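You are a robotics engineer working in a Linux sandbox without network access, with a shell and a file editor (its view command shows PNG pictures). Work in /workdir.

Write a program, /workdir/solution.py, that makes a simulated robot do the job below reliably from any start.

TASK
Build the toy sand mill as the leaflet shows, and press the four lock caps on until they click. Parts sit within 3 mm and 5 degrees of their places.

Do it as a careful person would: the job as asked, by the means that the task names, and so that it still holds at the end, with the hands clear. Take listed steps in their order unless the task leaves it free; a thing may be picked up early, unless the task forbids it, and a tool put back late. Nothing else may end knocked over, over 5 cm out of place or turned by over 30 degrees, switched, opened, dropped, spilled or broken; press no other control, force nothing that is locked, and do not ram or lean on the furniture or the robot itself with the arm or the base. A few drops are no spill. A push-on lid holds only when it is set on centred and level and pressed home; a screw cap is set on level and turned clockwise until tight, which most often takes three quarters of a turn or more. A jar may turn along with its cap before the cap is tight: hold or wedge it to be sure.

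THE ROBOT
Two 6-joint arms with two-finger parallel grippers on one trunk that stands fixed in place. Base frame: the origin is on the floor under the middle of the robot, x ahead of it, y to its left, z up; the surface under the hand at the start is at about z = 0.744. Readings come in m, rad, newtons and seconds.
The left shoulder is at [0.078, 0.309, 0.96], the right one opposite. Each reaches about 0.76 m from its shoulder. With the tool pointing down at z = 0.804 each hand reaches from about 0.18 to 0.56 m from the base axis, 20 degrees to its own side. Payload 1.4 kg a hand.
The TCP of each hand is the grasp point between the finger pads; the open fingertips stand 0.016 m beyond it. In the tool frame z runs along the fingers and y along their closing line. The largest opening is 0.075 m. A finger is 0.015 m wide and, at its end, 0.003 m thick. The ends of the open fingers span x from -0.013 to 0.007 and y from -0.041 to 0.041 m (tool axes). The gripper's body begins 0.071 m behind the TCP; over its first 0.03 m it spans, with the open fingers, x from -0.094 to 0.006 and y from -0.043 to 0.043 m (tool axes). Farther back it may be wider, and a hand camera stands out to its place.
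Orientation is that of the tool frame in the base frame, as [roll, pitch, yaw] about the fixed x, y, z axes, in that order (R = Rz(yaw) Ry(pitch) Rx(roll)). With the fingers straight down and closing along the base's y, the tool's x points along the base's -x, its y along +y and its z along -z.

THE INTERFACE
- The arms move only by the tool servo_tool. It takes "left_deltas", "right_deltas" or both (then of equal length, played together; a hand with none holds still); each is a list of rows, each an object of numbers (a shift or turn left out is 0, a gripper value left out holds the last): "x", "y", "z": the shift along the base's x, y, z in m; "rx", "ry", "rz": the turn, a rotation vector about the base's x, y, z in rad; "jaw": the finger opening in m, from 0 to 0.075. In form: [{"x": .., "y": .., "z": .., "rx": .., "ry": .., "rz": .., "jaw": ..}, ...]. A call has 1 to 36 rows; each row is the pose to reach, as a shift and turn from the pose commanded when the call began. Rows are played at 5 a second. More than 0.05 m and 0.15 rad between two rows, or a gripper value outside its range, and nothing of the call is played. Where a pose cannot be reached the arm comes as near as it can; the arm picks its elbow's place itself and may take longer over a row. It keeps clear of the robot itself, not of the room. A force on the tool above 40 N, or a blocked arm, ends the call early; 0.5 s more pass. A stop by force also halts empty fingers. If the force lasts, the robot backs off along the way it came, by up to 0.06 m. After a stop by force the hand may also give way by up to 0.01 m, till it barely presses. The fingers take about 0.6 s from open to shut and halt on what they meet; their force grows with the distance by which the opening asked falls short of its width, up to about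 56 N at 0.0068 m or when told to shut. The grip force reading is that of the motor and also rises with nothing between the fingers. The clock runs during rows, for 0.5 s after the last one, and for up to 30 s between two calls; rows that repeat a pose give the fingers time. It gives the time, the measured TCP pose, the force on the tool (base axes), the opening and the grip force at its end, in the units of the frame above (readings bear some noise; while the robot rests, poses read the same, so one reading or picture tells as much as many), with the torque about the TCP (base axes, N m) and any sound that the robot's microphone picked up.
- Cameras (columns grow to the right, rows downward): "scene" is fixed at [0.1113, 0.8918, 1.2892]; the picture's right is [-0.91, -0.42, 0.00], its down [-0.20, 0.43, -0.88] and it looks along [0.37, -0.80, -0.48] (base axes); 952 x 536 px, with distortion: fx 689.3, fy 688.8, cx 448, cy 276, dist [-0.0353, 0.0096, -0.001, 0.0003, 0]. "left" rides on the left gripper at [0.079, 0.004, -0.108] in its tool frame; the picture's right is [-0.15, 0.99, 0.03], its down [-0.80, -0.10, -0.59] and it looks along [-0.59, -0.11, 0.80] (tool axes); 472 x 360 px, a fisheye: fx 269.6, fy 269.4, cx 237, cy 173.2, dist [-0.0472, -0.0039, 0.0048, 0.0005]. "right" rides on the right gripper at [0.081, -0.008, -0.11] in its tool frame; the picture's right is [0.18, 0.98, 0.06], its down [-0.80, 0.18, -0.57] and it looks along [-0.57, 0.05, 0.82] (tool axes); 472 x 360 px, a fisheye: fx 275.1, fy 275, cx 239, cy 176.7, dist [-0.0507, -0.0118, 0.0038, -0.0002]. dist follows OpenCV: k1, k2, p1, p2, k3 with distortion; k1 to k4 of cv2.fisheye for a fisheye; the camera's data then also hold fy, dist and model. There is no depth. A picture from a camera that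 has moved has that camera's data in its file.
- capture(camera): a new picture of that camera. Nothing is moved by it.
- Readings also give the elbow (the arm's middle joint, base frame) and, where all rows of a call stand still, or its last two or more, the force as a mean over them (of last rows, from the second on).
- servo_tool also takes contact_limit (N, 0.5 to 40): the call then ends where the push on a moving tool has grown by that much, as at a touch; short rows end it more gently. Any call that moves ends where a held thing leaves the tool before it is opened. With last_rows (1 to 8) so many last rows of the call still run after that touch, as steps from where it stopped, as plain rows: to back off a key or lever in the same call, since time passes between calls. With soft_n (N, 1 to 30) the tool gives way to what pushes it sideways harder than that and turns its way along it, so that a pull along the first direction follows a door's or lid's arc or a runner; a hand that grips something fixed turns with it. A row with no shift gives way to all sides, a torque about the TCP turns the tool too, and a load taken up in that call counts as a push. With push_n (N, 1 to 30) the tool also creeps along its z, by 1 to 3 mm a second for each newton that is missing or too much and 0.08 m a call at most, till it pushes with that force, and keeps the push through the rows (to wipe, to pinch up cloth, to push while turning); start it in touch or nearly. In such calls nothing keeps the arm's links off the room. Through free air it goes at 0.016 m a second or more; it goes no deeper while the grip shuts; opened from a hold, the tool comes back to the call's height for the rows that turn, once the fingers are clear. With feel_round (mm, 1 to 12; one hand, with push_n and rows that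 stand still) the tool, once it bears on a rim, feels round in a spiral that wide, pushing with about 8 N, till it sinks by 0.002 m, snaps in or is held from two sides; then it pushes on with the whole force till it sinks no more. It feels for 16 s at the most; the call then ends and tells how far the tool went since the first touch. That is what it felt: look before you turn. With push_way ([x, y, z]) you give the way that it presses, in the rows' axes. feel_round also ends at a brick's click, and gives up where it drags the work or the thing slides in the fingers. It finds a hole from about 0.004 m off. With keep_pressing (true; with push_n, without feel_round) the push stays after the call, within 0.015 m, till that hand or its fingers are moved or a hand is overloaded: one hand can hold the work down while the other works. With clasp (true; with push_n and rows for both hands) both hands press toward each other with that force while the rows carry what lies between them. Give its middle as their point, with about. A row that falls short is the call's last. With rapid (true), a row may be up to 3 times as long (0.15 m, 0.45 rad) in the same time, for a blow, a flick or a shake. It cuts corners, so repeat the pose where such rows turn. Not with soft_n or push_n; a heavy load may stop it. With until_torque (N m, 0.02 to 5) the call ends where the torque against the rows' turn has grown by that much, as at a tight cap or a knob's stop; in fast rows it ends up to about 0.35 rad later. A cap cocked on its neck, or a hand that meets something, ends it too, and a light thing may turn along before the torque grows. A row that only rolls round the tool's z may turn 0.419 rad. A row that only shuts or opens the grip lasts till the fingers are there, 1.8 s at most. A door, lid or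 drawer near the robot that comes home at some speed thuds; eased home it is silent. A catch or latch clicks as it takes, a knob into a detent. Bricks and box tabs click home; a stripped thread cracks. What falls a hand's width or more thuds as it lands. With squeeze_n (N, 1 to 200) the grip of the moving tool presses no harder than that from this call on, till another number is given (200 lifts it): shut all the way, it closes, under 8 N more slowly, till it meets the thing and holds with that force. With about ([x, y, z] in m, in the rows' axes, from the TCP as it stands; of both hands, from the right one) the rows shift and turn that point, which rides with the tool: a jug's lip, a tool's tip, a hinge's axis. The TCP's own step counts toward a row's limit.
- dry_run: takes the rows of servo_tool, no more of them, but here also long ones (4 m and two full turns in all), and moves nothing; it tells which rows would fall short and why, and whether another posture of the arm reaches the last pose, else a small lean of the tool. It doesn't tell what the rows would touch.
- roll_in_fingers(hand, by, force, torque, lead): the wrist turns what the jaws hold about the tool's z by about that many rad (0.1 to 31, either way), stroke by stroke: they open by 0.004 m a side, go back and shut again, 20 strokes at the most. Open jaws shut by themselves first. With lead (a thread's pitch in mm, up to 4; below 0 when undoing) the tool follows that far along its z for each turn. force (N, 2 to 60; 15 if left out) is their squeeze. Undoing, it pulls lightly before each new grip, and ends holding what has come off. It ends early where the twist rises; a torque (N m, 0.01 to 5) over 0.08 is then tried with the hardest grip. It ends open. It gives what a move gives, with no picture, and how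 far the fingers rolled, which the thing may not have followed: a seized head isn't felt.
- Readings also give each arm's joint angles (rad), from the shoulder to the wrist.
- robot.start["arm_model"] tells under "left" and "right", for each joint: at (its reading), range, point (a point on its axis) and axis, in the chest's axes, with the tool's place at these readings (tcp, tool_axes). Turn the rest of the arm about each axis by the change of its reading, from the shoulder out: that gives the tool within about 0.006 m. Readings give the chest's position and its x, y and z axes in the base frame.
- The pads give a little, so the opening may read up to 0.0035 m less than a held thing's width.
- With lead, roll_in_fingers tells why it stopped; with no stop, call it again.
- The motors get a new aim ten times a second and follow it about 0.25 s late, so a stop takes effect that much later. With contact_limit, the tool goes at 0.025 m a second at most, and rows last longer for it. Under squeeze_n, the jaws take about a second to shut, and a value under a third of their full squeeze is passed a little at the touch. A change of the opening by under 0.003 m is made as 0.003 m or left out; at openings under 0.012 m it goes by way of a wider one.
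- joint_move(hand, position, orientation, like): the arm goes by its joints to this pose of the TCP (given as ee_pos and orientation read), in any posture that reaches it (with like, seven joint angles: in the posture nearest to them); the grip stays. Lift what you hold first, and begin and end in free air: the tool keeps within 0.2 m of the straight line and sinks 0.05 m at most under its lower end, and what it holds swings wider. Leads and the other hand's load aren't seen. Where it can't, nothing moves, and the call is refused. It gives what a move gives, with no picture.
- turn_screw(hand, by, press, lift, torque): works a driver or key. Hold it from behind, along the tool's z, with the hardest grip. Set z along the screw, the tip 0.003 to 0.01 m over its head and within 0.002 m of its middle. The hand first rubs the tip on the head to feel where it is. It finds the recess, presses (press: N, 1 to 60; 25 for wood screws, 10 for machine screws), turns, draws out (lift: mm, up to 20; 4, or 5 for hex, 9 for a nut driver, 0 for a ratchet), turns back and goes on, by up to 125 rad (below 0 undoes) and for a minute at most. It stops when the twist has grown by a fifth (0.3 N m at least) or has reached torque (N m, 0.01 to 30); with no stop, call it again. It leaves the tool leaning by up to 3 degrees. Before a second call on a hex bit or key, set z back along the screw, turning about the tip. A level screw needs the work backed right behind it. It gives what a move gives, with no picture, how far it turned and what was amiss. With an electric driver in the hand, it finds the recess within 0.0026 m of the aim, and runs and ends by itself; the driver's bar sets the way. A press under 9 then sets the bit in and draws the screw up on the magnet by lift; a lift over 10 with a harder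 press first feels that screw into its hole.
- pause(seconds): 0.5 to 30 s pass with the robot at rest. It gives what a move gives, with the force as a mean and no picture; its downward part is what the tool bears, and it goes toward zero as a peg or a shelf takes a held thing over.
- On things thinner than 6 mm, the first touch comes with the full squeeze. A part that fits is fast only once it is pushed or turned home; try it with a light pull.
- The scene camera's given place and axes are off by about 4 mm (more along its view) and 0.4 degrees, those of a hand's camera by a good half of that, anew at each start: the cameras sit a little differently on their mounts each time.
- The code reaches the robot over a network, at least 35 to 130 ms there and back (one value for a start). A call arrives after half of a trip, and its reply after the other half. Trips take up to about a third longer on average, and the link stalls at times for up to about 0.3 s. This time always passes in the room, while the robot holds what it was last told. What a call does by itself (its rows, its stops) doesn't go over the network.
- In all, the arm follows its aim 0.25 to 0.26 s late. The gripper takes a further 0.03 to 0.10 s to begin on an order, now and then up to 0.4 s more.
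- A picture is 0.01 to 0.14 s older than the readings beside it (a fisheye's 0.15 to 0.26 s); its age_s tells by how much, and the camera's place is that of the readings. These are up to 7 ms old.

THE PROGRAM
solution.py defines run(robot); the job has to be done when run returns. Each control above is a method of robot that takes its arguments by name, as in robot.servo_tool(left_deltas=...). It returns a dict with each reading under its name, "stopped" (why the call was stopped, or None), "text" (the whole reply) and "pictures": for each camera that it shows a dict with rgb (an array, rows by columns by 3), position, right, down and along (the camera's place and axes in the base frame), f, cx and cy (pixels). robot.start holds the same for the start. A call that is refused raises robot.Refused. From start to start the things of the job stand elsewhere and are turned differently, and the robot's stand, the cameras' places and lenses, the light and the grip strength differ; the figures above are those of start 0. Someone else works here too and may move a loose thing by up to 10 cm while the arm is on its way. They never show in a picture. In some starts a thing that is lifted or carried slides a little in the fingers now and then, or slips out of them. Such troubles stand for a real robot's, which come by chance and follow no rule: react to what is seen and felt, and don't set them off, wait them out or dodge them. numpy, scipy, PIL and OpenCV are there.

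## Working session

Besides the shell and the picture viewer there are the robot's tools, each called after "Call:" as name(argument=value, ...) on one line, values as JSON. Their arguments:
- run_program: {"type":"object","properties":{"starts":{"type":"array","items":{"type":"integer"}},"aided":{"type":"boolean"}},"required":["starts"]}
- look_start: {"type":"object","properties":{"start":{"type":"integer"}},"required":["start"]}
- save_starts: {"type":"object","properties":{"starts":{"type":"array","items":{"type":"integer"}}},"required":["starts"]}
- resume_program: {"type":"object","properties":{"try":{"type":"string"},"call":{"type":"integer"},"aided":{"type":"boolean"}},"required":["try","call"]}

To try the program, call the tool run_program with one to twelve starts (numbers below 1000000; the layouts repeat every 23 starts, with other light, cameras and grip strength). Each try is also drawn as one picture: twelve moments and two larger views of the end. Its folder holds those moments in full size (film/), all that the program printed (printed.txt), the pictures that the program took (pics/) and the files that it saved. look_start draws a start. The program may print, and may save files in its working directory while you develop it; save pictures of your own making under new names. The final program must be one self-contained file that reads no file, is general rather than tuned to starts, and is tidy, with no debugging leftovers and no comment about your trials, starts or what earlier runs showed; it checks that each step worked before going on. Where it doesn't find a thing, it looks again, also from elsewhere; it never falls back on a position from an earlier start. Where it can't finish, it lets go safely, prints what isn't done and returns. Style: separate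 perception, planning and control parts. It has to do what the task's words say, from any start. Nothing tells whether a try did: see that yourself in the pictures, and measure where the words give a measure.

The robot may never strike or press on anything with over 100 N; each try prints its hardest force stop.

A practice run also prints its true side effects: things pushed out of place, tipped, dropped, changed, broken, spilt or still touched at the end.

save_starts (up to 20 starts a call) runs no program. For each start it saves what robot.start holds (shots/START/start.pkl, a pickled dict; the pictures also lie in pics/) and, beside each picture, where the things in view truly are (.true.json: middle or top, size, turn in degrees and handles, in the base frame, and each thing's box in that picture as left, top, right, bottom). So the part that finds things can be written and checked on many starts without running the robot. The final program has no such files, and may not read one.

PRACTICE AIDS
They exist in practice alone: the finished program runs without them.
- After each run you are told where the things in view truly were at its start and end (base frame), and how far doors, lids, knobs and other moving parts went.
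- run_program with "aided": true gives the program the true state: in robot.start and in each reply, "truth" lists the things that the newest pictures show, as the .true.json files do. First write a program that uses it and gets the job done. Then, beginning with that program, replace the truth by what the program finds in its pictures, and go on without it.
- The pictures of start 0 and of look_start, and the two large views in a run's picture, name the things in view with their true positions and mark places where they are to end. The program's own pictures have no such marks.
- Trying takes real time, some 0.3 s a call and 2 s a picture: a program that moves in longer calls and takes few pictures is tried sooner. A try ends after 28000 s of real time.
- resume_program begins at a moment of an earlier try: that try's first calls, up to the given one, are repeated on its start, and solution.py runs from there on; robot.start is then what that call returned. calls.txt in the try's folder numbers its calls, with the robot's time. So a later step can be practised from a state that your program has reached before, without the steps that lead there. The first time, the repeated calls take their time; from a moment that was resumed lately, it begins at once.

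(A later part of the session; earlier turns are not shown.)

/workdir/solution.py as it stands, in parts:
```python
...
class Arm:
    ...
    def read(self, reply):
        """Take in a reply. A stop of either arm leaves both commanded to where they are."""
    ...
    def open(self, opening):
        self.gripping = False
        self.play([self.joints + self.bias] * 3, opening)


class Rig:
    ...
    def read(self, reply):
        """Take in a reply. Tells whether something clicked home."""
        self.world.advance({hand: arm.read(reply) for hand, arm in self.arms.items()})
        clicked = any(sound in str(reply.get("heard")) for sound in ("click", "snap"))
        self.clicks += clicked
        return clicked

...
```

Call:
run_program(starts=[223,246,190,191,196,197,199,203,204,207,208,209])

```text
start 223: the program ran to its end; ended at 1079 s after 572 calls; force stops 0; side effects: none; picture: runs/053_start223/film.png
truly, at the start (base frame, m): mill base middle [0.59, -0.016, 0.743], turned -114.0 degrees; short side frame middle [0.439, 0.279, 0.764], turned 5.0 degrees; short side frame middle [0.473, 0.179, 0.764], turned 105.0 degrees; big paddle wheel middle [0.421, -0.126, 0.764], turned 122.0 degrees; tall side frame middle [0.558, 0.363, 0.778], turned 5.0 degrees; tall side frame middle [0.536, 0.202, 0.778], turned -75.0 degrees; small paddle wheel middle [0.443, 0.387, 0.755], turned 113.0 degrees; top deck middle [0.786, -0.198, 0.741], turned 108.0 degrees; sand hopper middle [0.627, -0.297, 0.757], turned 162.0 degrees; hopper sieve middle [0.381, -0.312, 0.742], turned 173.0 degrees; lock cap middle [0.47, -0.193, 0.739], turned -55.0 degrees; lock cap middle [0.622, -0.181, 0.739], turned 30.0 degrees; lock cap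 middle [0.447, -0.265, 0.739], turned 43.0 degrees; lock cap middle [0.563, -0.337, 0.739], turned -135.0 degrees
truly, at the end (base frame, m): mill base middle [0.562, -0.029, 0.743], turned -135.0 degrees; short side frame middle [0.586, -0.053, 0.775], turned 46.0 degrees; short side frame middle [0.538, -0.006, 0.775], turned -135.0 degrees; big paddle wheel middle [0.563, -0.03, 0.782], turned -134.0 degrees; tall side frame middle [0.586, -0.053, 0.844], turned 46.0 degrees; tall side frame middle [0.538, -0.006, 0.844], turned -135.0 degrees; small paddle wheel middle [0.562, -0.03, 0.846], turned -135.0 degrees; top deck middle [0.562, -0.03, 0.887], turned 46.0 degrees; sand hopper middle [0.561, -0.03, 0.909], turned -179.0 degrees; hopper sieve middle [0.561, -0.03, 0.94], turned 143.0 degrees; lock cap middle [0.564, 0.021, 0.89], turned -48.0 degrees; lock cap middle [0.511, -0.032, 0.89], turned 68.0 degrees; lock cap middle [0.56, -0.08, 0.89], turned 79.0 degrees; lock cap middle [0.612, -0.026, 0.89], turned -107.0 degrees
The sand mill is built, and all four caps clicked.

start 246: the program ran to its end; ended at 1030 s after 606 calls; force stops 0; side effects: none; picture: runs/053_start246/film.png
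truly, at the start (base frame, m): mill base middle [0.59, -0.016, 0.743], turned -114.0 degrees; short side frame middle [0.439, 0.279, 0.764], turned 5.0 degrees; short side frame middle [0.473, 0.179, 0.764], turned 105.0 degrees; big paddle wheel middle [0.421, -0.126, 0.764], turned 122.0 degrees; tall side frame middle [0.558, 0.363, 0.778], turned 5.0 degrees; tall side frame middle [0.536, 0.202, 0.778], turned -75.0 degrees; small paddle wheel middle [0.443, 0.387, 0.755], turned 113.0 degrees; top deck middle [0.786, -0.198, 0.741], turned 108.0 degrees; sand hopper middle [0.627, -0.297, 0.757], turned 162.0 degrees; hopper sieve middle [0.381, -0.312, 0.742], turned 173.0 degrees; lock cap middle [0.47, -0.193, 0.739], turned -55.0 degrees; lock cap middle [0.622, -0.181, 0.739], turned 30.0 degrees; lock cap middle [0.447, -0.265, 0.739], turned 43.0 degrees; lock cap middle [0.563, -0.337, 0.739], turned -135.0 degrees
truly, at the end (base frame, m): mill base middle [0.561, -0.028, 0.743], turned -130.0 degrees; short side frame middle [0.587, -0.049, 0.775], turned 50.0 degrees; short side frame middle [0.535, -0.006, 0.775], turned -130.0 degrees; big paddle wheel middle [0.562, -0.028, 0.782], turned -130.0 degrees; tall side frame middle [0.587, -0.049, 0.844], turned -130.0 degrees; tall side frame middle [0.535, -0.006, 0.844], turned -130.0 degrees; small paddle wheel middle [0.562, -0.028, 0.846], turned -129.0 degrees; top deck middle [0.562, -0.027, 0.887], turned 50.0 degrees; sand hopper middle [0.561, -0.027, 0.909], turned -172.0 degrees; hopper sieve middle [0.561, -0.028, 0.94], turned 146.0 degrees; lock cap middle [0.611, -0.02, 0.89], turned -24.0 degrees; lock cap middle [0.511, -0.035, 0.89], turned 67.0 degrees; lock cap middle [0.563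, -0.077, 0.89], turned 75.0 degrees; lock cap middle [0.559, 0.023, 0.89], turned -94.0 degrees
The sand mill is built, and all four caps clicked.

start 190: the program ran to its end; ended at 687 s after 379 calls; force stops 0; side effects: none; picture: runs/053_start190/film.png
truly, at the start (base frame, m): mill base middle [0.379, 0.051, 0.762], turned -69.0 degrees; short side frame middle [0.526, 0.27, 0.784], turned 114.0 degrees; short side frame middle [0.441, 0.329, 0.784], turned -109.0 degrees; big paddle wheel middle [0.23, 0.439, 0.784], turned 34.0 degrees; tall side frame middle [0.567, 0.418, 0.799], turned 38.0 degrees; tall side frame middle [0.38, 0.272, 0.799], turned 106.0 degrees; small paddle wheel middle [0.246, 0.329, 0.775], turned 99.0 degrees; top deck middle [0.556, 0.006, 0.76], turned 17.0 degrees; sand hopper middle [0.334, -0.116, 0.777], turned 128.0 degrees; hopper sieve middle [0.361, -0.355, 0.761], turned 140.0 degrees; lock cap middle [0.421, -0.087, 0.758], turned -34.0 degrees; lock cap middle [0.405, -0.159, 0.758], turned -109.0 degrees; lock cap middle [0.246, -0.083, 0.758], turned 165.0 degrees; lock cap middle [0.265, 0.014, 0.758], turned 178.0 degrees; leaflet middle [0.731, 0.15, 0.882], turned -85.0 degrees
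truly, at the end (base frame, m): mill base middle [0.379, 0.051, 0.762], turned -69.0 degrees; short side frame middle [0.346, 0.038, 0.796], turned 111.0 degrees; short side frame middle [0.412, 0.064, 0.796], turned 111.0 degrees; big paddle wheel middle [0.38, 0.052, 0.803], turned -69.0 degrees; tall side frame middle [0.346, 0.039, 0.867], turned -69.0 degrees; tall side frame middle [0.412, 0.064, 0.867], turned 111.0 degrees; small paddle wheel middle [0.379, 0.051, 0.87], turned 111.0 degrees; top deck middle [0.379, 0.052, 0.912], turned 111.0 degrees; sand hopper middle [0.379, 0.051, 0.936], turned 143.0 degrees; hopper sieve middle [0.379, 0.051, 0.968], turned -106.0 degrees; lock cap middle [0.426, 0.027, 0.916], turned -48.0 degrees; lock cap middle [0.332, 0.075, 0.916], turned -22.0 degrees; lock cap middle [0.398, 0.1, 0.916], turned -97.0 degrees; lock cap middle [0.36, 0.002, 0.916], turned -158.0 degrees
The sand mill is built, and all four caps clicked.

start 191: the program ran to its end; ended at 600 s after 343 calls; force stops 0; side effects: none; picture: runs/053_start191/film.png
truly, at the start (base frame, m): mill base middle [0.444, 0.314, 0.759], turned 161.0 degrees; short side frame middle [0.273, 0.261, 0.78], turned 122.0 degrees; short side frame middle [0.292, 0.773, 0.78], turned 163.0 degrees; big paddle wheel middle [0.411, 0.675, 0.78], turned -86.0 degrees; tall side frame middle [0.427, 0.547, 0.794], turned -88.0 degrees; tall side frame middle [0.536, 0.519, 0.794], turned -84.0 degrees; small paddle wheel middle [0.293, 0.499, 0.771], turned -139.0 degrees; top deck middle [0.579, 0.14, 0.757], turned -123.0 degrees; sand hopper middle [0.504, -0.026, 0.773], turned 154.0 degrees; hopper sieve middle [0.357, -0.174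, 0.758], turned 83.0 degrees; lock cap middle [0.296, 0.158, 0.754], turned -130.0 degrees; lock cap middle [0.426, -0.054, 0.754], turned -96.0 degrees; lock cap middle [0.616, 0.015, 0.754], turned -8.0 degrees; lock cap middle [0.313, 0.057, 0.754], turned 99.0 degrees
truly, at the end (base frame, m): mill base middle [0.444, 0.314, 0.759], turned 161.0 degrees; short side frame middle [0.433, 0.282, 0.791], turned 161.0 degrees; short side frame middle [0.455, 0.346, 0.791], turned 161.0 degrees; big paddle wheel middle [0.444, 0.314, 0.797], turned 161.0 degrees; tall side frame middle [0.433, 0.282, 0.859], turned 161.0 degrees; tall side frame middle [0.455, 0.346, 0.859], turned 162.0 degrees; small paddle wheel middle [0.444, 0.315, 0.862], turned 161.0 degrees; top deck middle [0.444, 0.314, 0.902], turned -19.0 degrees; sand hopper middle [0.445, 0.314, 0.924], turned -152.0 degrees; hopper sieve middle [0.444, 0.314, 0.955], turned 154.0 degrees; lock cap middle [0.419, 0.358, 0.906], turned -76.0 degrees; lock cap middle [0.49, 0.334, 0.906], turned 24.0 degrees; lock cap middle [0.397, 0.294, 0.906], turned 35.0 degrees; lock cap middle [0.468, 0.27, 0.906], turned 105.0 degrees
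The sand mill is built, and all four caps clicked.

start 196: the program ran to its end; ended at 769 s after 407 calls; force stops 0; side effects: none; picture: runs/053_start196/film.png
truly, at the start (base frame, m): mill base middle [0.381, 0.071, 0.752], turned -166.0 degrees; short side frame middle [0.597, 0.304, 0.775], turned -84.0 degrees; short side frame middle [0.441, 0.301, 0.775], turned 90.0 degrees; big paddle wheel middle [0.603, -0.207, 0.774], turned 140.0 degrees; tall side frame middle [0.54, 0.222, 0.79], turned -169.0 degrees; tall side frame middle [0.543, 0.386, 0.79], turned 108.0 degrees; small paddle wheel middle [0.3, -0.165, 0.765], turned 34.0 degrees; top deck middle [0.429, -0.097, 0.75], turned -178.0 degrees; sand hopper middle [0.351, 0.354, 0.767], turned -125.0 degrees; hopper sieve middle [0.395, -0.276, 0.751], turned -85.0 degrees; lock cap middle [0.445, -0.219, 0.748], turned 146.0 degrees; lock cap middle [0.241, -0.241, 0.748], turned -35.0 degrees; lock cap middle [0.303, -0.245, 0.748], turned 133.0 degrees; lock cap middle [0.55, 0.013, 0.748], turned 34.0 degrees
truly, at the end (base frame, m): mill base middle [0.382, 0.071, 0.752], turned -166.0 degrees; short side frame middle [0.39, 0.036, 0.787], turned -166.0 degrees; short side frame middle [0.373, 0.106, 0.787], turned 14.0 degrees; big paddle wheel middle [0.382, 0.07, 0.793], turned -166.0 degrees; tall side frame middle [0.373, 0.105, 0.859], turned -166.0 degrees; small paddle wheel middle [0.382, 0.072, 0.862], turned 14.0 degrees; top deck middle [0.381, 0.071, 0.905], turned -166.0 degrees; sand hopper middle [0.381, 0.07, 0.928], turned -149.0 degrees; hopper sieve middle [0.381, 0.07, 0.961], turned 24.0 degrees; lock cap middle [0.352, 0.026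, 0.908], turned -174.0 degrees; lock cap middle [0.411, 0.115, 0.908], turned 58.0 degrees; lock cap middle [0.335, 0.095, 0.908], turned -76.0 degrees; lock cap middle [0.429, 0.046, 0.908], turned 22.0 degrees
The sand mill is built, and all four caps clicked.

start 197: the program ran to its end; ended at 669 s after 387 calls; force stops 0; side effects: none; picture: runs/053_start197/film.png
truly, at the start (base frame, m): mill base middle [0.497, 0.311, 0.761], turned -174.0 degrees; short side frame middle [0.336, 0.638, 0.783], turned 11.0 degrees; short side frame middle [0.347, 0.741, 0.783], turned 144.0 degrees; big paddle wheel middle [0.513, -0.019, 0.782], turned 112.0 degrees; tall side frame middle [0.46, 0.465, 0.797], turned -103.0 degrees; tall side frame middle [0.564, 0.501, 0.797], turned -91.0 degrees; small paddle wheel middle [0.313, 0.161, 0.773], turned -15.0 degrees; top deck middle [0.502, 0.143, 0.759], turned 2.0 degrees; sand hopper middle [0.309, 0.353, 0.775], turned -163.0 degrees; hopper sieve middle [0.315, -0.033, 0.76], turned -140.0 degrees; lock cap middle [0.264, -0.156, 0.756], turned 153.0 degrees; lock cap middle [0.34, 0.261, 0.756], turned 12.0 degrees; lock cap middle [0.265, 0.085, 0.756], turned -75.0 degrees; lock cap middle [0.213, 0.102, 0.756], turned -137.0 degrees
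truly, at the end (base frame, m): mill base middle [0.499, 0.311, 0.761], turned -174.0 degrees; short side frame middle [0.496, 0.346, 0.794], turned 6.0 degrees; short side frame middle [0.503, 0.277, 0.794], turned 6.0 degrees; big paddle wheel middle [0.5, 0.31, 0.8], turned -174.0 degrees; tall side frame middle [0.496, 0.346, 0.863], turned -174.0 degrees; tall side frame middle [0.503, 0.277, 0.863], turned -174.0 degrees; small paddle wheel middle [0.5, 0.311, 0.866], turned 6.0 degrees; top deck middle [0.499, 0.311, 0.907], turned 6.0 degrees; sand hopper middle [0.5, 0.311, 0.93], turned -91.0 degrees; hopper sieve middle [0.499, 0.312, 0.962], turned -68.0 degrees; lock cap middle [0.534, 0.349, 0.911], turned -132.0 degrees; lock cap middle [0.465, 0.273, 0.911], turned -21.0 degrees; lock cap middle [0.541, 0.281, 0.911], turned 34.0 degrees; lock cap middle [0.458, 0.342, 0.911], turned 11.0 degrees
Setback: stopped in row 11 (left hand): the held thing left the tool; the commanded pose is now the measured one
The sand mill is built, and all four caps clicked.

start 199: the program ran to its end; ended at 823 s after 451 calls; force stops 0; side effects: none; picture: runs/053_start199/film.png
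truly, at the start (base frame, m): mill base middle [0.488, 0.048, 0.746], turned 157.0 degrees; short side frame middle [0.709, 0.362, 0.768], turned -28.0 degrees; short side frame middle [0.626, 0.188, 0.768], turned -98.0 degrees; big paddle wheel middle [0.549, 0.356, 0.768], turned 54.0 degrees; tall side frame middle [0.492, 0.249, 0.783], turned -95.0 degrees; tall side frame middle [0.755, 0.263, 0.783], turned 150.0 degrees; small paddle wheel middle [0.369, -0.197, 0.759], turned -108.0 degrees; top deck middle [0.559, -0.164, 0.745], turned 122.0 degrees; sand hopper middle [0.723, -0.388, 0.761], turned -144.0 degrees; hopper sieve middle [0.488, -0.367, 0.745], turned 38.0 degrees; lock cap middle [0.693, -0.3, 0.742], turned 155.0 degrees; lock cap middle [0.461, 0.173, 0.742], turned -131.0 degrees; lock cap middle [0.68, 0.072, 0.742], turned 60.0 degrees; lock cap middle [0.397, -0.034, 0.742], turned 118.0 degrees
truly, at the end (base frame, m): mill base middle [0.489, 0.048, 0.746], turned 157.0 degrees; short side frame middle [0.502, 0.079, 0.78], turned -23.0 degrees; short side frame middle [0.475, 0.016, 0.78], turned 157.0 degrees; big paddle wheel middle [0.489, 0.048, 0.786], turned -23.0 degrees; tall side frame middle [0.475, 0.016, 0.849], turned -23.0 degrees; tall side frame middle [0.502, 0.079, 0.849], turned 157.0 degrees; small paddle wheel middle [0.49, 0.049, 0.851], turned 157.0 degrees; top deck middle [0.489, 0.048, 0.892], turned 157.0 degrees; sand hopper middle [0.49, 0.049, 0.915], turned -115.0 degrees; hopper sieve middle [0.489, 0.049, 0.947], turned 105.0 degrees; lock cap middle [0.537, 0.064, 0.896], turned -133.0 degrees; lock cap middle [0.467, 0.094, 0.896], turned -129.0 degrees; lock cap middle [0.51, 0.001,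 0.896], turned 49.0 degrees; lock cap middle [0.44, 0.031, 0.896], turned 148.0 degrees
Setback: the short side frame has shifted in the fingers
The sand mill is built, and all four caps clicked.

start 203: the program ran to its end; ended at 818 s after 467 calls; force stops 0; side effects: none; picture: runs/053_start203/film.png
truly, at the start (base frame, m): mill base middle [0.483, 0.114, 0.761], turned -93.0 degrees; short side frame middle [0.494, -0.024, 0.783], turned 164.0 degrees; short side frame middle [0.625, 0.17, 0.783], turned -76.0 degrees; big paddle wheel middle [0.323, 0.204, 0.782], turned -75.0 degrees; tall side frame middle [0.485, 0.287, 0.796], turned -110.0 degrees; tall side frame middle [0.596, 0.372, 0.796], turned -49.0 degrees; small paddle wheel middle [0.707, 0.337, 0.774], turned 114.0 degrees; top deck middle [0.318, 0.044, 0.759], turned -103.0 degrees; sand hopper middle [0.659, -0.211, 0.775], turned -101.0 degrees; hopper sieve middle [0.415, -0.294, 0.76], turned 23.0 degrees; lock cap middle [0.587, -0.074, 0.757], turned -114.0 degrees; lock cap middle [0.584, -0.204, 0.757], turned 75.0 degrees; lock cap middle [0.296, -0.326, 0.757], turned -20.0 degrees; lock cap middle [0.444, -0.227, 0.757], turned 74.0 degrees
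truly, at the end (base frame, m): mill base middle [0.484, 0.114, 0.761], turned -93.0 degrees; short side frame middle [0.451, 0.116, 0.794], turned 87.0 degrees; short side frame middle [0.518, 0.112, 0.794], turned -93.0 degrees; big paddle wheel middle [0.485, 0.113, 0.8], turned -93.0 degrees; tall side frame middle [0.451, 0.116, 0.861], turned 87.0 degrees; tall side frame middle [0.518, 0.112, 0.861], turned -93.0 degrees; small paddle wheel middle [0.484, 0.114, 0.864], turned 86.0 degrees; top deck middle [0.484, 0.114, 0.904], turned -93.0 degrees; sand hopper middle [0.484, 0.115, 0.926], turned -64.0 degrees; hopper sieve middle [0.484, 0.115, 0.957], turned 120.0 degrees; lock cap middle [0.516, 0.075, 0.908], turned -95.0 degrees; lock cap middle [0.449, 0.079, 0.907], turned 105.0 degrees; lock cap middle [0.453, 0.153, 0.907], turned 16.0 degrees; lock cap middle [0.52, 0.149, 0.908], turned 122.0 degrees
Setback: the lock cap has moved
The sand mill is built, and all four caps clicked.

start 204: the program ran to its end; ended at 690 s after 383 calls; force stops 0; side effects: none; picture: runs/053_start204/film.png
truly, at the start (base frame, m): mill base middle [0.397, 0.023, 0.75], turned 84.0 degrees; short side frame middle [0.524, 0.238, 0.773], turned -179.0 degrees; short side frame middle [0.613, 0.236, 0.773], turned -81.0 degrees; big paddle wheel middle [0.543, -0.071, 0.772], turned 59.0 degrees; tall side frame middle [0.662, 0.085, 0.787], turned 94.0 degrees; tall side frame middle [0.426, 0.199, 0.787], turned -43.0 degrees; small paddle wheel middle [0.515, 0.397, 0.763], turned 154.0 degrees; top deck middle [0.585, -0.221, 0.748], turned -149.0 degrees; sand hopper middle [0.39, -0.172, 0.765], turned -112.0 degrees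; hopper sieve middle [0.403, -0.276, 0.749], turned 116.0 degrees; lock cap middle [0.692, -0.234, 0.745], turned 6.0 degrees; lock cap middle [0.598, -0.417, 0.745], turned -27.0 degrees; lock cap middle [0.311, -0.071, 0.745], turned 138.0 degrees; lock cap middle [0.346, -0.362, 0.745], turned -169.0 degrees
truly, at the end (base frame, m): mill base middle [0.397, 0.023, 0.75], turned 84.0 degrees; short side frame middle [0.362, 0.026, 0.784], turned 84.0 degrees; short side frame middle [0.433, 0.019, 0.784], turned -96.0 degrees; big paddle wheel middle [0.398, 0.023, 0.791], turned 85.0 degrees; tall side frame middle [0.433, 0.019, 0.857], turned 85.0 degrees; tall side frame middle [0.362, 0.026, 0.857], turned -96.0 degrees; small paddle wheel middle [0.399, 0.022, 0.86], turned 85.0 degrees; top deck middle [0.397, 0.023, 0.902], turned -96.0 degrees; sand hopper middle [0.398, 0.023, 0.926], turned -101.0 degrees; hopper sieve middle [0.397, 0.023, 0.959], turned 158.0 degrees; lock cap middle [0.358, -0.014, 0.906], turned 61.0 degrees; lock cap middle [0.366, 0.065, 0.906], turned 70.0 degrees; lock cap middle [0.429, -0.02, 0.906], turned 113.0 degrees; lock cap middle [0.437, 0.059, 0.906], turned -165.0 degrees
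The sand mill is built, and all four caps clicked.

start 207: the program ran to its end; ended at 806 s after 467 calls; force stops 0; side effects: none; picture: runs/053_start207/film.png
truly, at the start (base frame, m): mill base middle [0.445, 0.115, 0.756], turned 86.0 degrees; short side frame middle [0.636, 0.216, 0.778], turned -39.0 degrees; short side frame middle [0.557, 0.429, 0.778], turned -177.0 degrees; big paddle wheel middle [0.702, -0.279, 0.778], turned 176.0 degrees; tall side frame middle [0.481, 0.292, 0.793], turned -94.0 degrees; tall side frame middle [0.552, 0.32, 0.793], turned -105.0 degrees; small paddle wheel middle [0.325, 0.208, 0.769], turned 13.0 degrees; top deck middle [0.515, -0.144, 0.755], turned -50.0 degrees; sand hopper middle [0.347, 0.348, 0.771], turned 26.0 degrees; hopper sieve middle [0.485, -0.26, 0.755], turned -42.0 degrees; lock cap middle [0.365, -0.206, 0.752], turned 38.0 degrees; lock cap middle [0.385, -0.132, 0.752], turned -153.0 degrees; lock cap middle [0.603, -0.322, 0.752], turned 87.0 degrees; lock cap middle [0.347, 0.054, 0.752], turned 90.0 degrees
truly, at the end (base frame, m): mill base middle [0.444, 0.114, 0.756], turned 86.0 degrees; short side frame middle [0.478, 0.112, 0.79], turned -94.0 degrees; short side frame middle [0.41, 0.116, 0.79], turned 86.0 degrees; big paddle wheel middle [0.443, 0.115, 0.796], turned -94.0 degrees; tall side frame middle [0.478, 0.112, 0.86], turned 86.0 degrees; tall side frame middle [0.41, 0.117, 0.86], turned 86.0 degrees; small paddle wheel middle [0.445, 0.114, 0.862], turned -94.0 degrees; top deck middle [0.444, 0.114, 0.904], turned -94.0 degrees; sand hopper middle [0.444, 0.114, 0.927], turned 20.0 degrees; hopper sieve middle [0.444, 0.113,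 0.958], turned -7.0 degrees; lock cap middle [0.476, 0.074, 0.907], turned 75.0 degrees; lock cap middle [0.407, 0.078, 0.907], turned -172.0 degrees; lock cap middle [0.413, 0.155, 0.907], turned 131.0 degrees; lock cap middle [0.481, 0.15, 0.907], turned 79.0 degrees
The sand mill is built, and all four caps clicked.

start 208: the program ran to its end; ended at 781 s after 434 calls; force stops 0; side effects: none; picture: runs/053_start208/film.png
truly, at the start (base frame, m): mill base middle [0.482, -0.018, 0.75], turned 172.0 degrees; short side frame middle [0.517, 0.129, 0.772], turned -113.0 degrees; short side frame middle [0.581, 0.14, 0.772], turned -97.0 degrees; big paddle wheel middle [0.64, -0.13, 0.772], turned 72.0 degrees; tall side frame middle [0.492, 0.388, 0.787], turned -108.0 degrees; tall side frame middle [0.458, 0.2, 0.787], turned -56.0 degrees; small paddle wheel middle [0.702, 0.321, 0.763], turned 114.0 degrees; top deck middle [0.399, -0.439, 0.749], turned -56.0 degrees; sand hopper middle [0.713, -0.493, 0.765], turned -105.0 degrees; hopper sieve middle [0.407, -0.312, 0.75], turned 137.0 degrees; lock cap middle [0.356, -0.277, 0.746], turned -159.0 degrees; lock cap middle [0.533, -0.157, 0.746], turned -63.0 degrees; lock cap middle [0.512, -0.434, 0.746], turned -87.0 degrees; lock cap middle [0.546, -0.294, 0.746], turned -46.0 degrees
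truly, at the end (base frame, m): mill base middle [0.473, -0.01, 0.75], turned 173.0 degrees; short side frame middle [0.469, -0.044, 0.784], turned 172.0 degrees; short side frame middle [0.478, 0.024, 0.784], turned 173.0 degrees; big paddle wheel middle [0.473, -0.01, 0.79], turned -8.0 degrees; tall side frame middle [0.469, -0.043, 0.853], turned 172.0 degrees; tall side frame middle [0.478, 0.025, 0.853], turned -7.0 degrees; small paddle wheel middle [0.473, -0.008, 0.856], turned -7.0 degrees; top deck middle [0.473, -0.009, 0.897], turned -7.0 degrees; sand hopper middle [0.474, -0.009, 0.919], turned -64.0 degrees; hopper sieve middle [0.474, -0.009, 0.951], turned 138.0 degrees; lock cap middle [0.432, -0.038, 0.9], turned -64.0 degrees; lock cap middle [0.44, 0.03, 0.9], turned -45.0 degrees; lock cap middle [0.507, -0.048, 0.9], turned -44.0 degrees; lock cap middle [0.515, 0.02, 0.9], turned -1.0 degrees
Setback: the small paddle wheel has moved
The sand mill is built, and all four caps clicked.

start 209: the program ran to its end; ended at 693 s after 406 calls; force stops 0; side effects: none; picture: runs/053_start209/film.png
truly, at the start (base frame, m): mill base middle [0.564, 0.124, 0.748], turned -64.0 degrees; short side frame middle [0.552, 0.365, 0.771], turned 81.0 degrees; short side frame middle [0.658, 0.406, 0.771], turned -107.0 degrees; big paddle wheel middle [0.331, -0.16, 0.771], turned -75.0 degrees; tall side frame middle [0.473, 0.367, 0.785], turned -59.0 degrees; tall side frame middle [0.304, 0.343, 0.785], turned 52.0 degrees; small paddle wheel middle [0.387, 0.201, 0.762], turned -14.0 degrees; top deck middle [0.529, -0.191, 0.747], turned 130.0 degrees; sand hopper middle [0.41, 0.482, 0.763], turned 97.0 degrees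; hopper sieve middle [0.364, -0.026, 0.747], turned 163.0 degrees; lock cap middle [0.666, -0.074, 0.744], turned -110.0 degrees; lock cap middle [0.521, -0.096, 0.744], turned -17.0 degrees; lock cap middle [0.394, 0.033, 0.744], turned -109.0 degrees; lock cap middle [0.369, 0.069, 0.744], turned 83.0 degrees
truly, at the end (base frame, m): mill base middle [0.563, 0.124, 0.748], turned -64.0 degrees; short side frame middle [0.532, 0.109, 0.783], turned -64.0 degrees; short side frame middle [0.595, 0.14, 0.783], turned -64.0 degrees; big paddle wheel middle [0.563, 0.125, 0.789], turned -65.0 degrees; tall side frame middle [0.532, 0.109, 0.854], turned -64.0 degrees; tall side frame middle [0.595, 0.14, 0.854], turned 116.0 degrees; small paddle wheel middle [0.563, 0.125, 0.856], turned -64.0 degrees; top deck middle [0.563, 0.125, 0.899], turned 116.0 degrees; sand hopper middle [0.563, 0.125, 0.922], turned 39.0 degrees; hopper sieve middle [0.562, 0.125, 0.954], turned -168.0 degrees; lock cap middle [0.549, 0.074, 0.902], turned -82.0 degrees; lock cap middle [0.612, 0.105, 0.902], turned 4.0 degrees; lock cap middle [0.515, 0.145, 0.902], turned -134.0 degrees; lock cap middle [0.578, 0.175, 0.902], turned 107.0 degrees
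Setback: the small paddle wheel or its seat has shifted
The sand mill is built, and all four caps clicked.
```

```bash
cd /workdir && cp -r src bak/src_053 ; cat final.sh; ./final.sh; wc -l solution.py; grep -n "# dev\|open(\|pickle\|np.load\|imwrite\|truth" solution.py; python3 -m pyflakes solution.py 2>&1 | head; python3 -c "import ast;ast.parse(open('solution.py').read())"; head -40 solution.py
```

```text
#!/bin/bash
# builds the final solution
cat $(ls src/[a-h]_*.py | grep -v dev) | grep -v '# dev$' > solution.py && python3 -m py_compile solution.py && grep -n "dbg\|# dev\|open(\"\|open('" solution.py; wc -l solution.py
2787 solution.py
2787 solution.py
2286:    def open(self, opening):
2512:            arm.open(hold.opening(RELEASE_SLACK))
2516:    def lower_and_open(self, arm, T):
2522:        arm.open(arm.gap + PAD_GIVE + RELEASE_SLACK)
2527:        self.lower_and_open(arm, shifted(goal @ inverse(part.node.guess().T), -0.001 * EZ))
2563:        arm.open(arm.gap + PAD_GIVE + RELEASE_SLACK)
2629:                self.lower_and_open(arm, self.picked_at if arm.gap > self.EMPTY_GAP else arm.tool)
python3.13: No module named pyflakes
import collections
import functools
import itertools
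import math

import cv2
import numpy as np
from scipy import ndimage
from scipy.spatial import ConvexHull, cKDTree
from scipy.spatial.transform import Rotation

# ======================================================================================
# Geometry and arm kinematics
# ======================================================================================

EX, EY, EZ = np.eye(3)
HANDS = ("left", "right")


def unit(v):
    v = np.asarray(v, float)
    return v / np.maximum(np.linalg.norm(v, axis=-1, keepdims=True), 1e-12)


def rot(vector):
    return cv2.Rodrigues(np.asarray(vector, float))[0]


def rotvec(matrix):
    return Rotation.from_matrix(matrix).as_rotvec()


def pose(position=(0, 0, 0), turn=None):
    T = np.eye(4)
    T[:3, 3] = position
    if turn is not None:
        T[:3, :3] = turn
    return T
```

```bash
cd /workdir && cp solution.py bak/solution_054.py && grep -n "#" solution.py | grep -v "=====" | head -120; grep -n "print(" solution.py
```

```text
13:# Geometry and arm kinematics
100:    # The elbow bends, and shoulder and wrist make up for it, so that a stretched arm's tool hardly moves.
190:# Shapes of the parts and of the robot (mm; the kit's true scale is measured at run time)
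385:# How the sieve can rest in the hopper: on the ledge, with some play, or cocked with one side on the rim.
392:# Perception: pictures, colours and edges
397:# Range of hue in degrees, the chroma that a paint departs toward from the table top's, and by how much at most.
571:        # Where a mark's wall shows, the light decides whether its top or its foot makes the edge.
700:# Perception: one Kalman filter over the parts, the cameras and the arms' true geometry
749:    TERMS = np.array([[0.025, 0.015, 0.015, 0.06, 0.05, 0.06],      # offset
750:                      [0.004, 0.006, 0.006, 0.006, 0.006, 0.003],   # gain
751:                      [0, 0.0015, 0.0015, 0.002, 0.002, 0],         # sag per N m
752:                      [0, 0.002, 0.002, 0.002, 0.002, 0],           # backlash taken up by weight
753:                      [0.002, 0.0015, 0.0015, 0.002, 0.002, 0.002]])  # backlash taken up by friction
1173:# Perception: finding parts on the table
1528:# Planning: where the parts belong
1537:    # Sideways, in height and in angle. Wheels are seen less well, and sit either home or far off.
1595:# Planning: room to move
1703:# Planning: how to hold a part, and where to take it
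2113:# Control: moving soft, sticky arms
2312:# The job: looking around
2318:    # Azimuth toward the robot's middle, reach, tilt and height of the tool.
2453:# The job: handling one part
2655:# The job: building the mill
2681:            print("Setback:", setback)
2779:        print("Not fitted: " + ", ".join(undone) if undone else "The sand mill is built, and all four caps clicked.")
2781:            print("May not sit exactly in place: " + ", ".join(doubtful))
```

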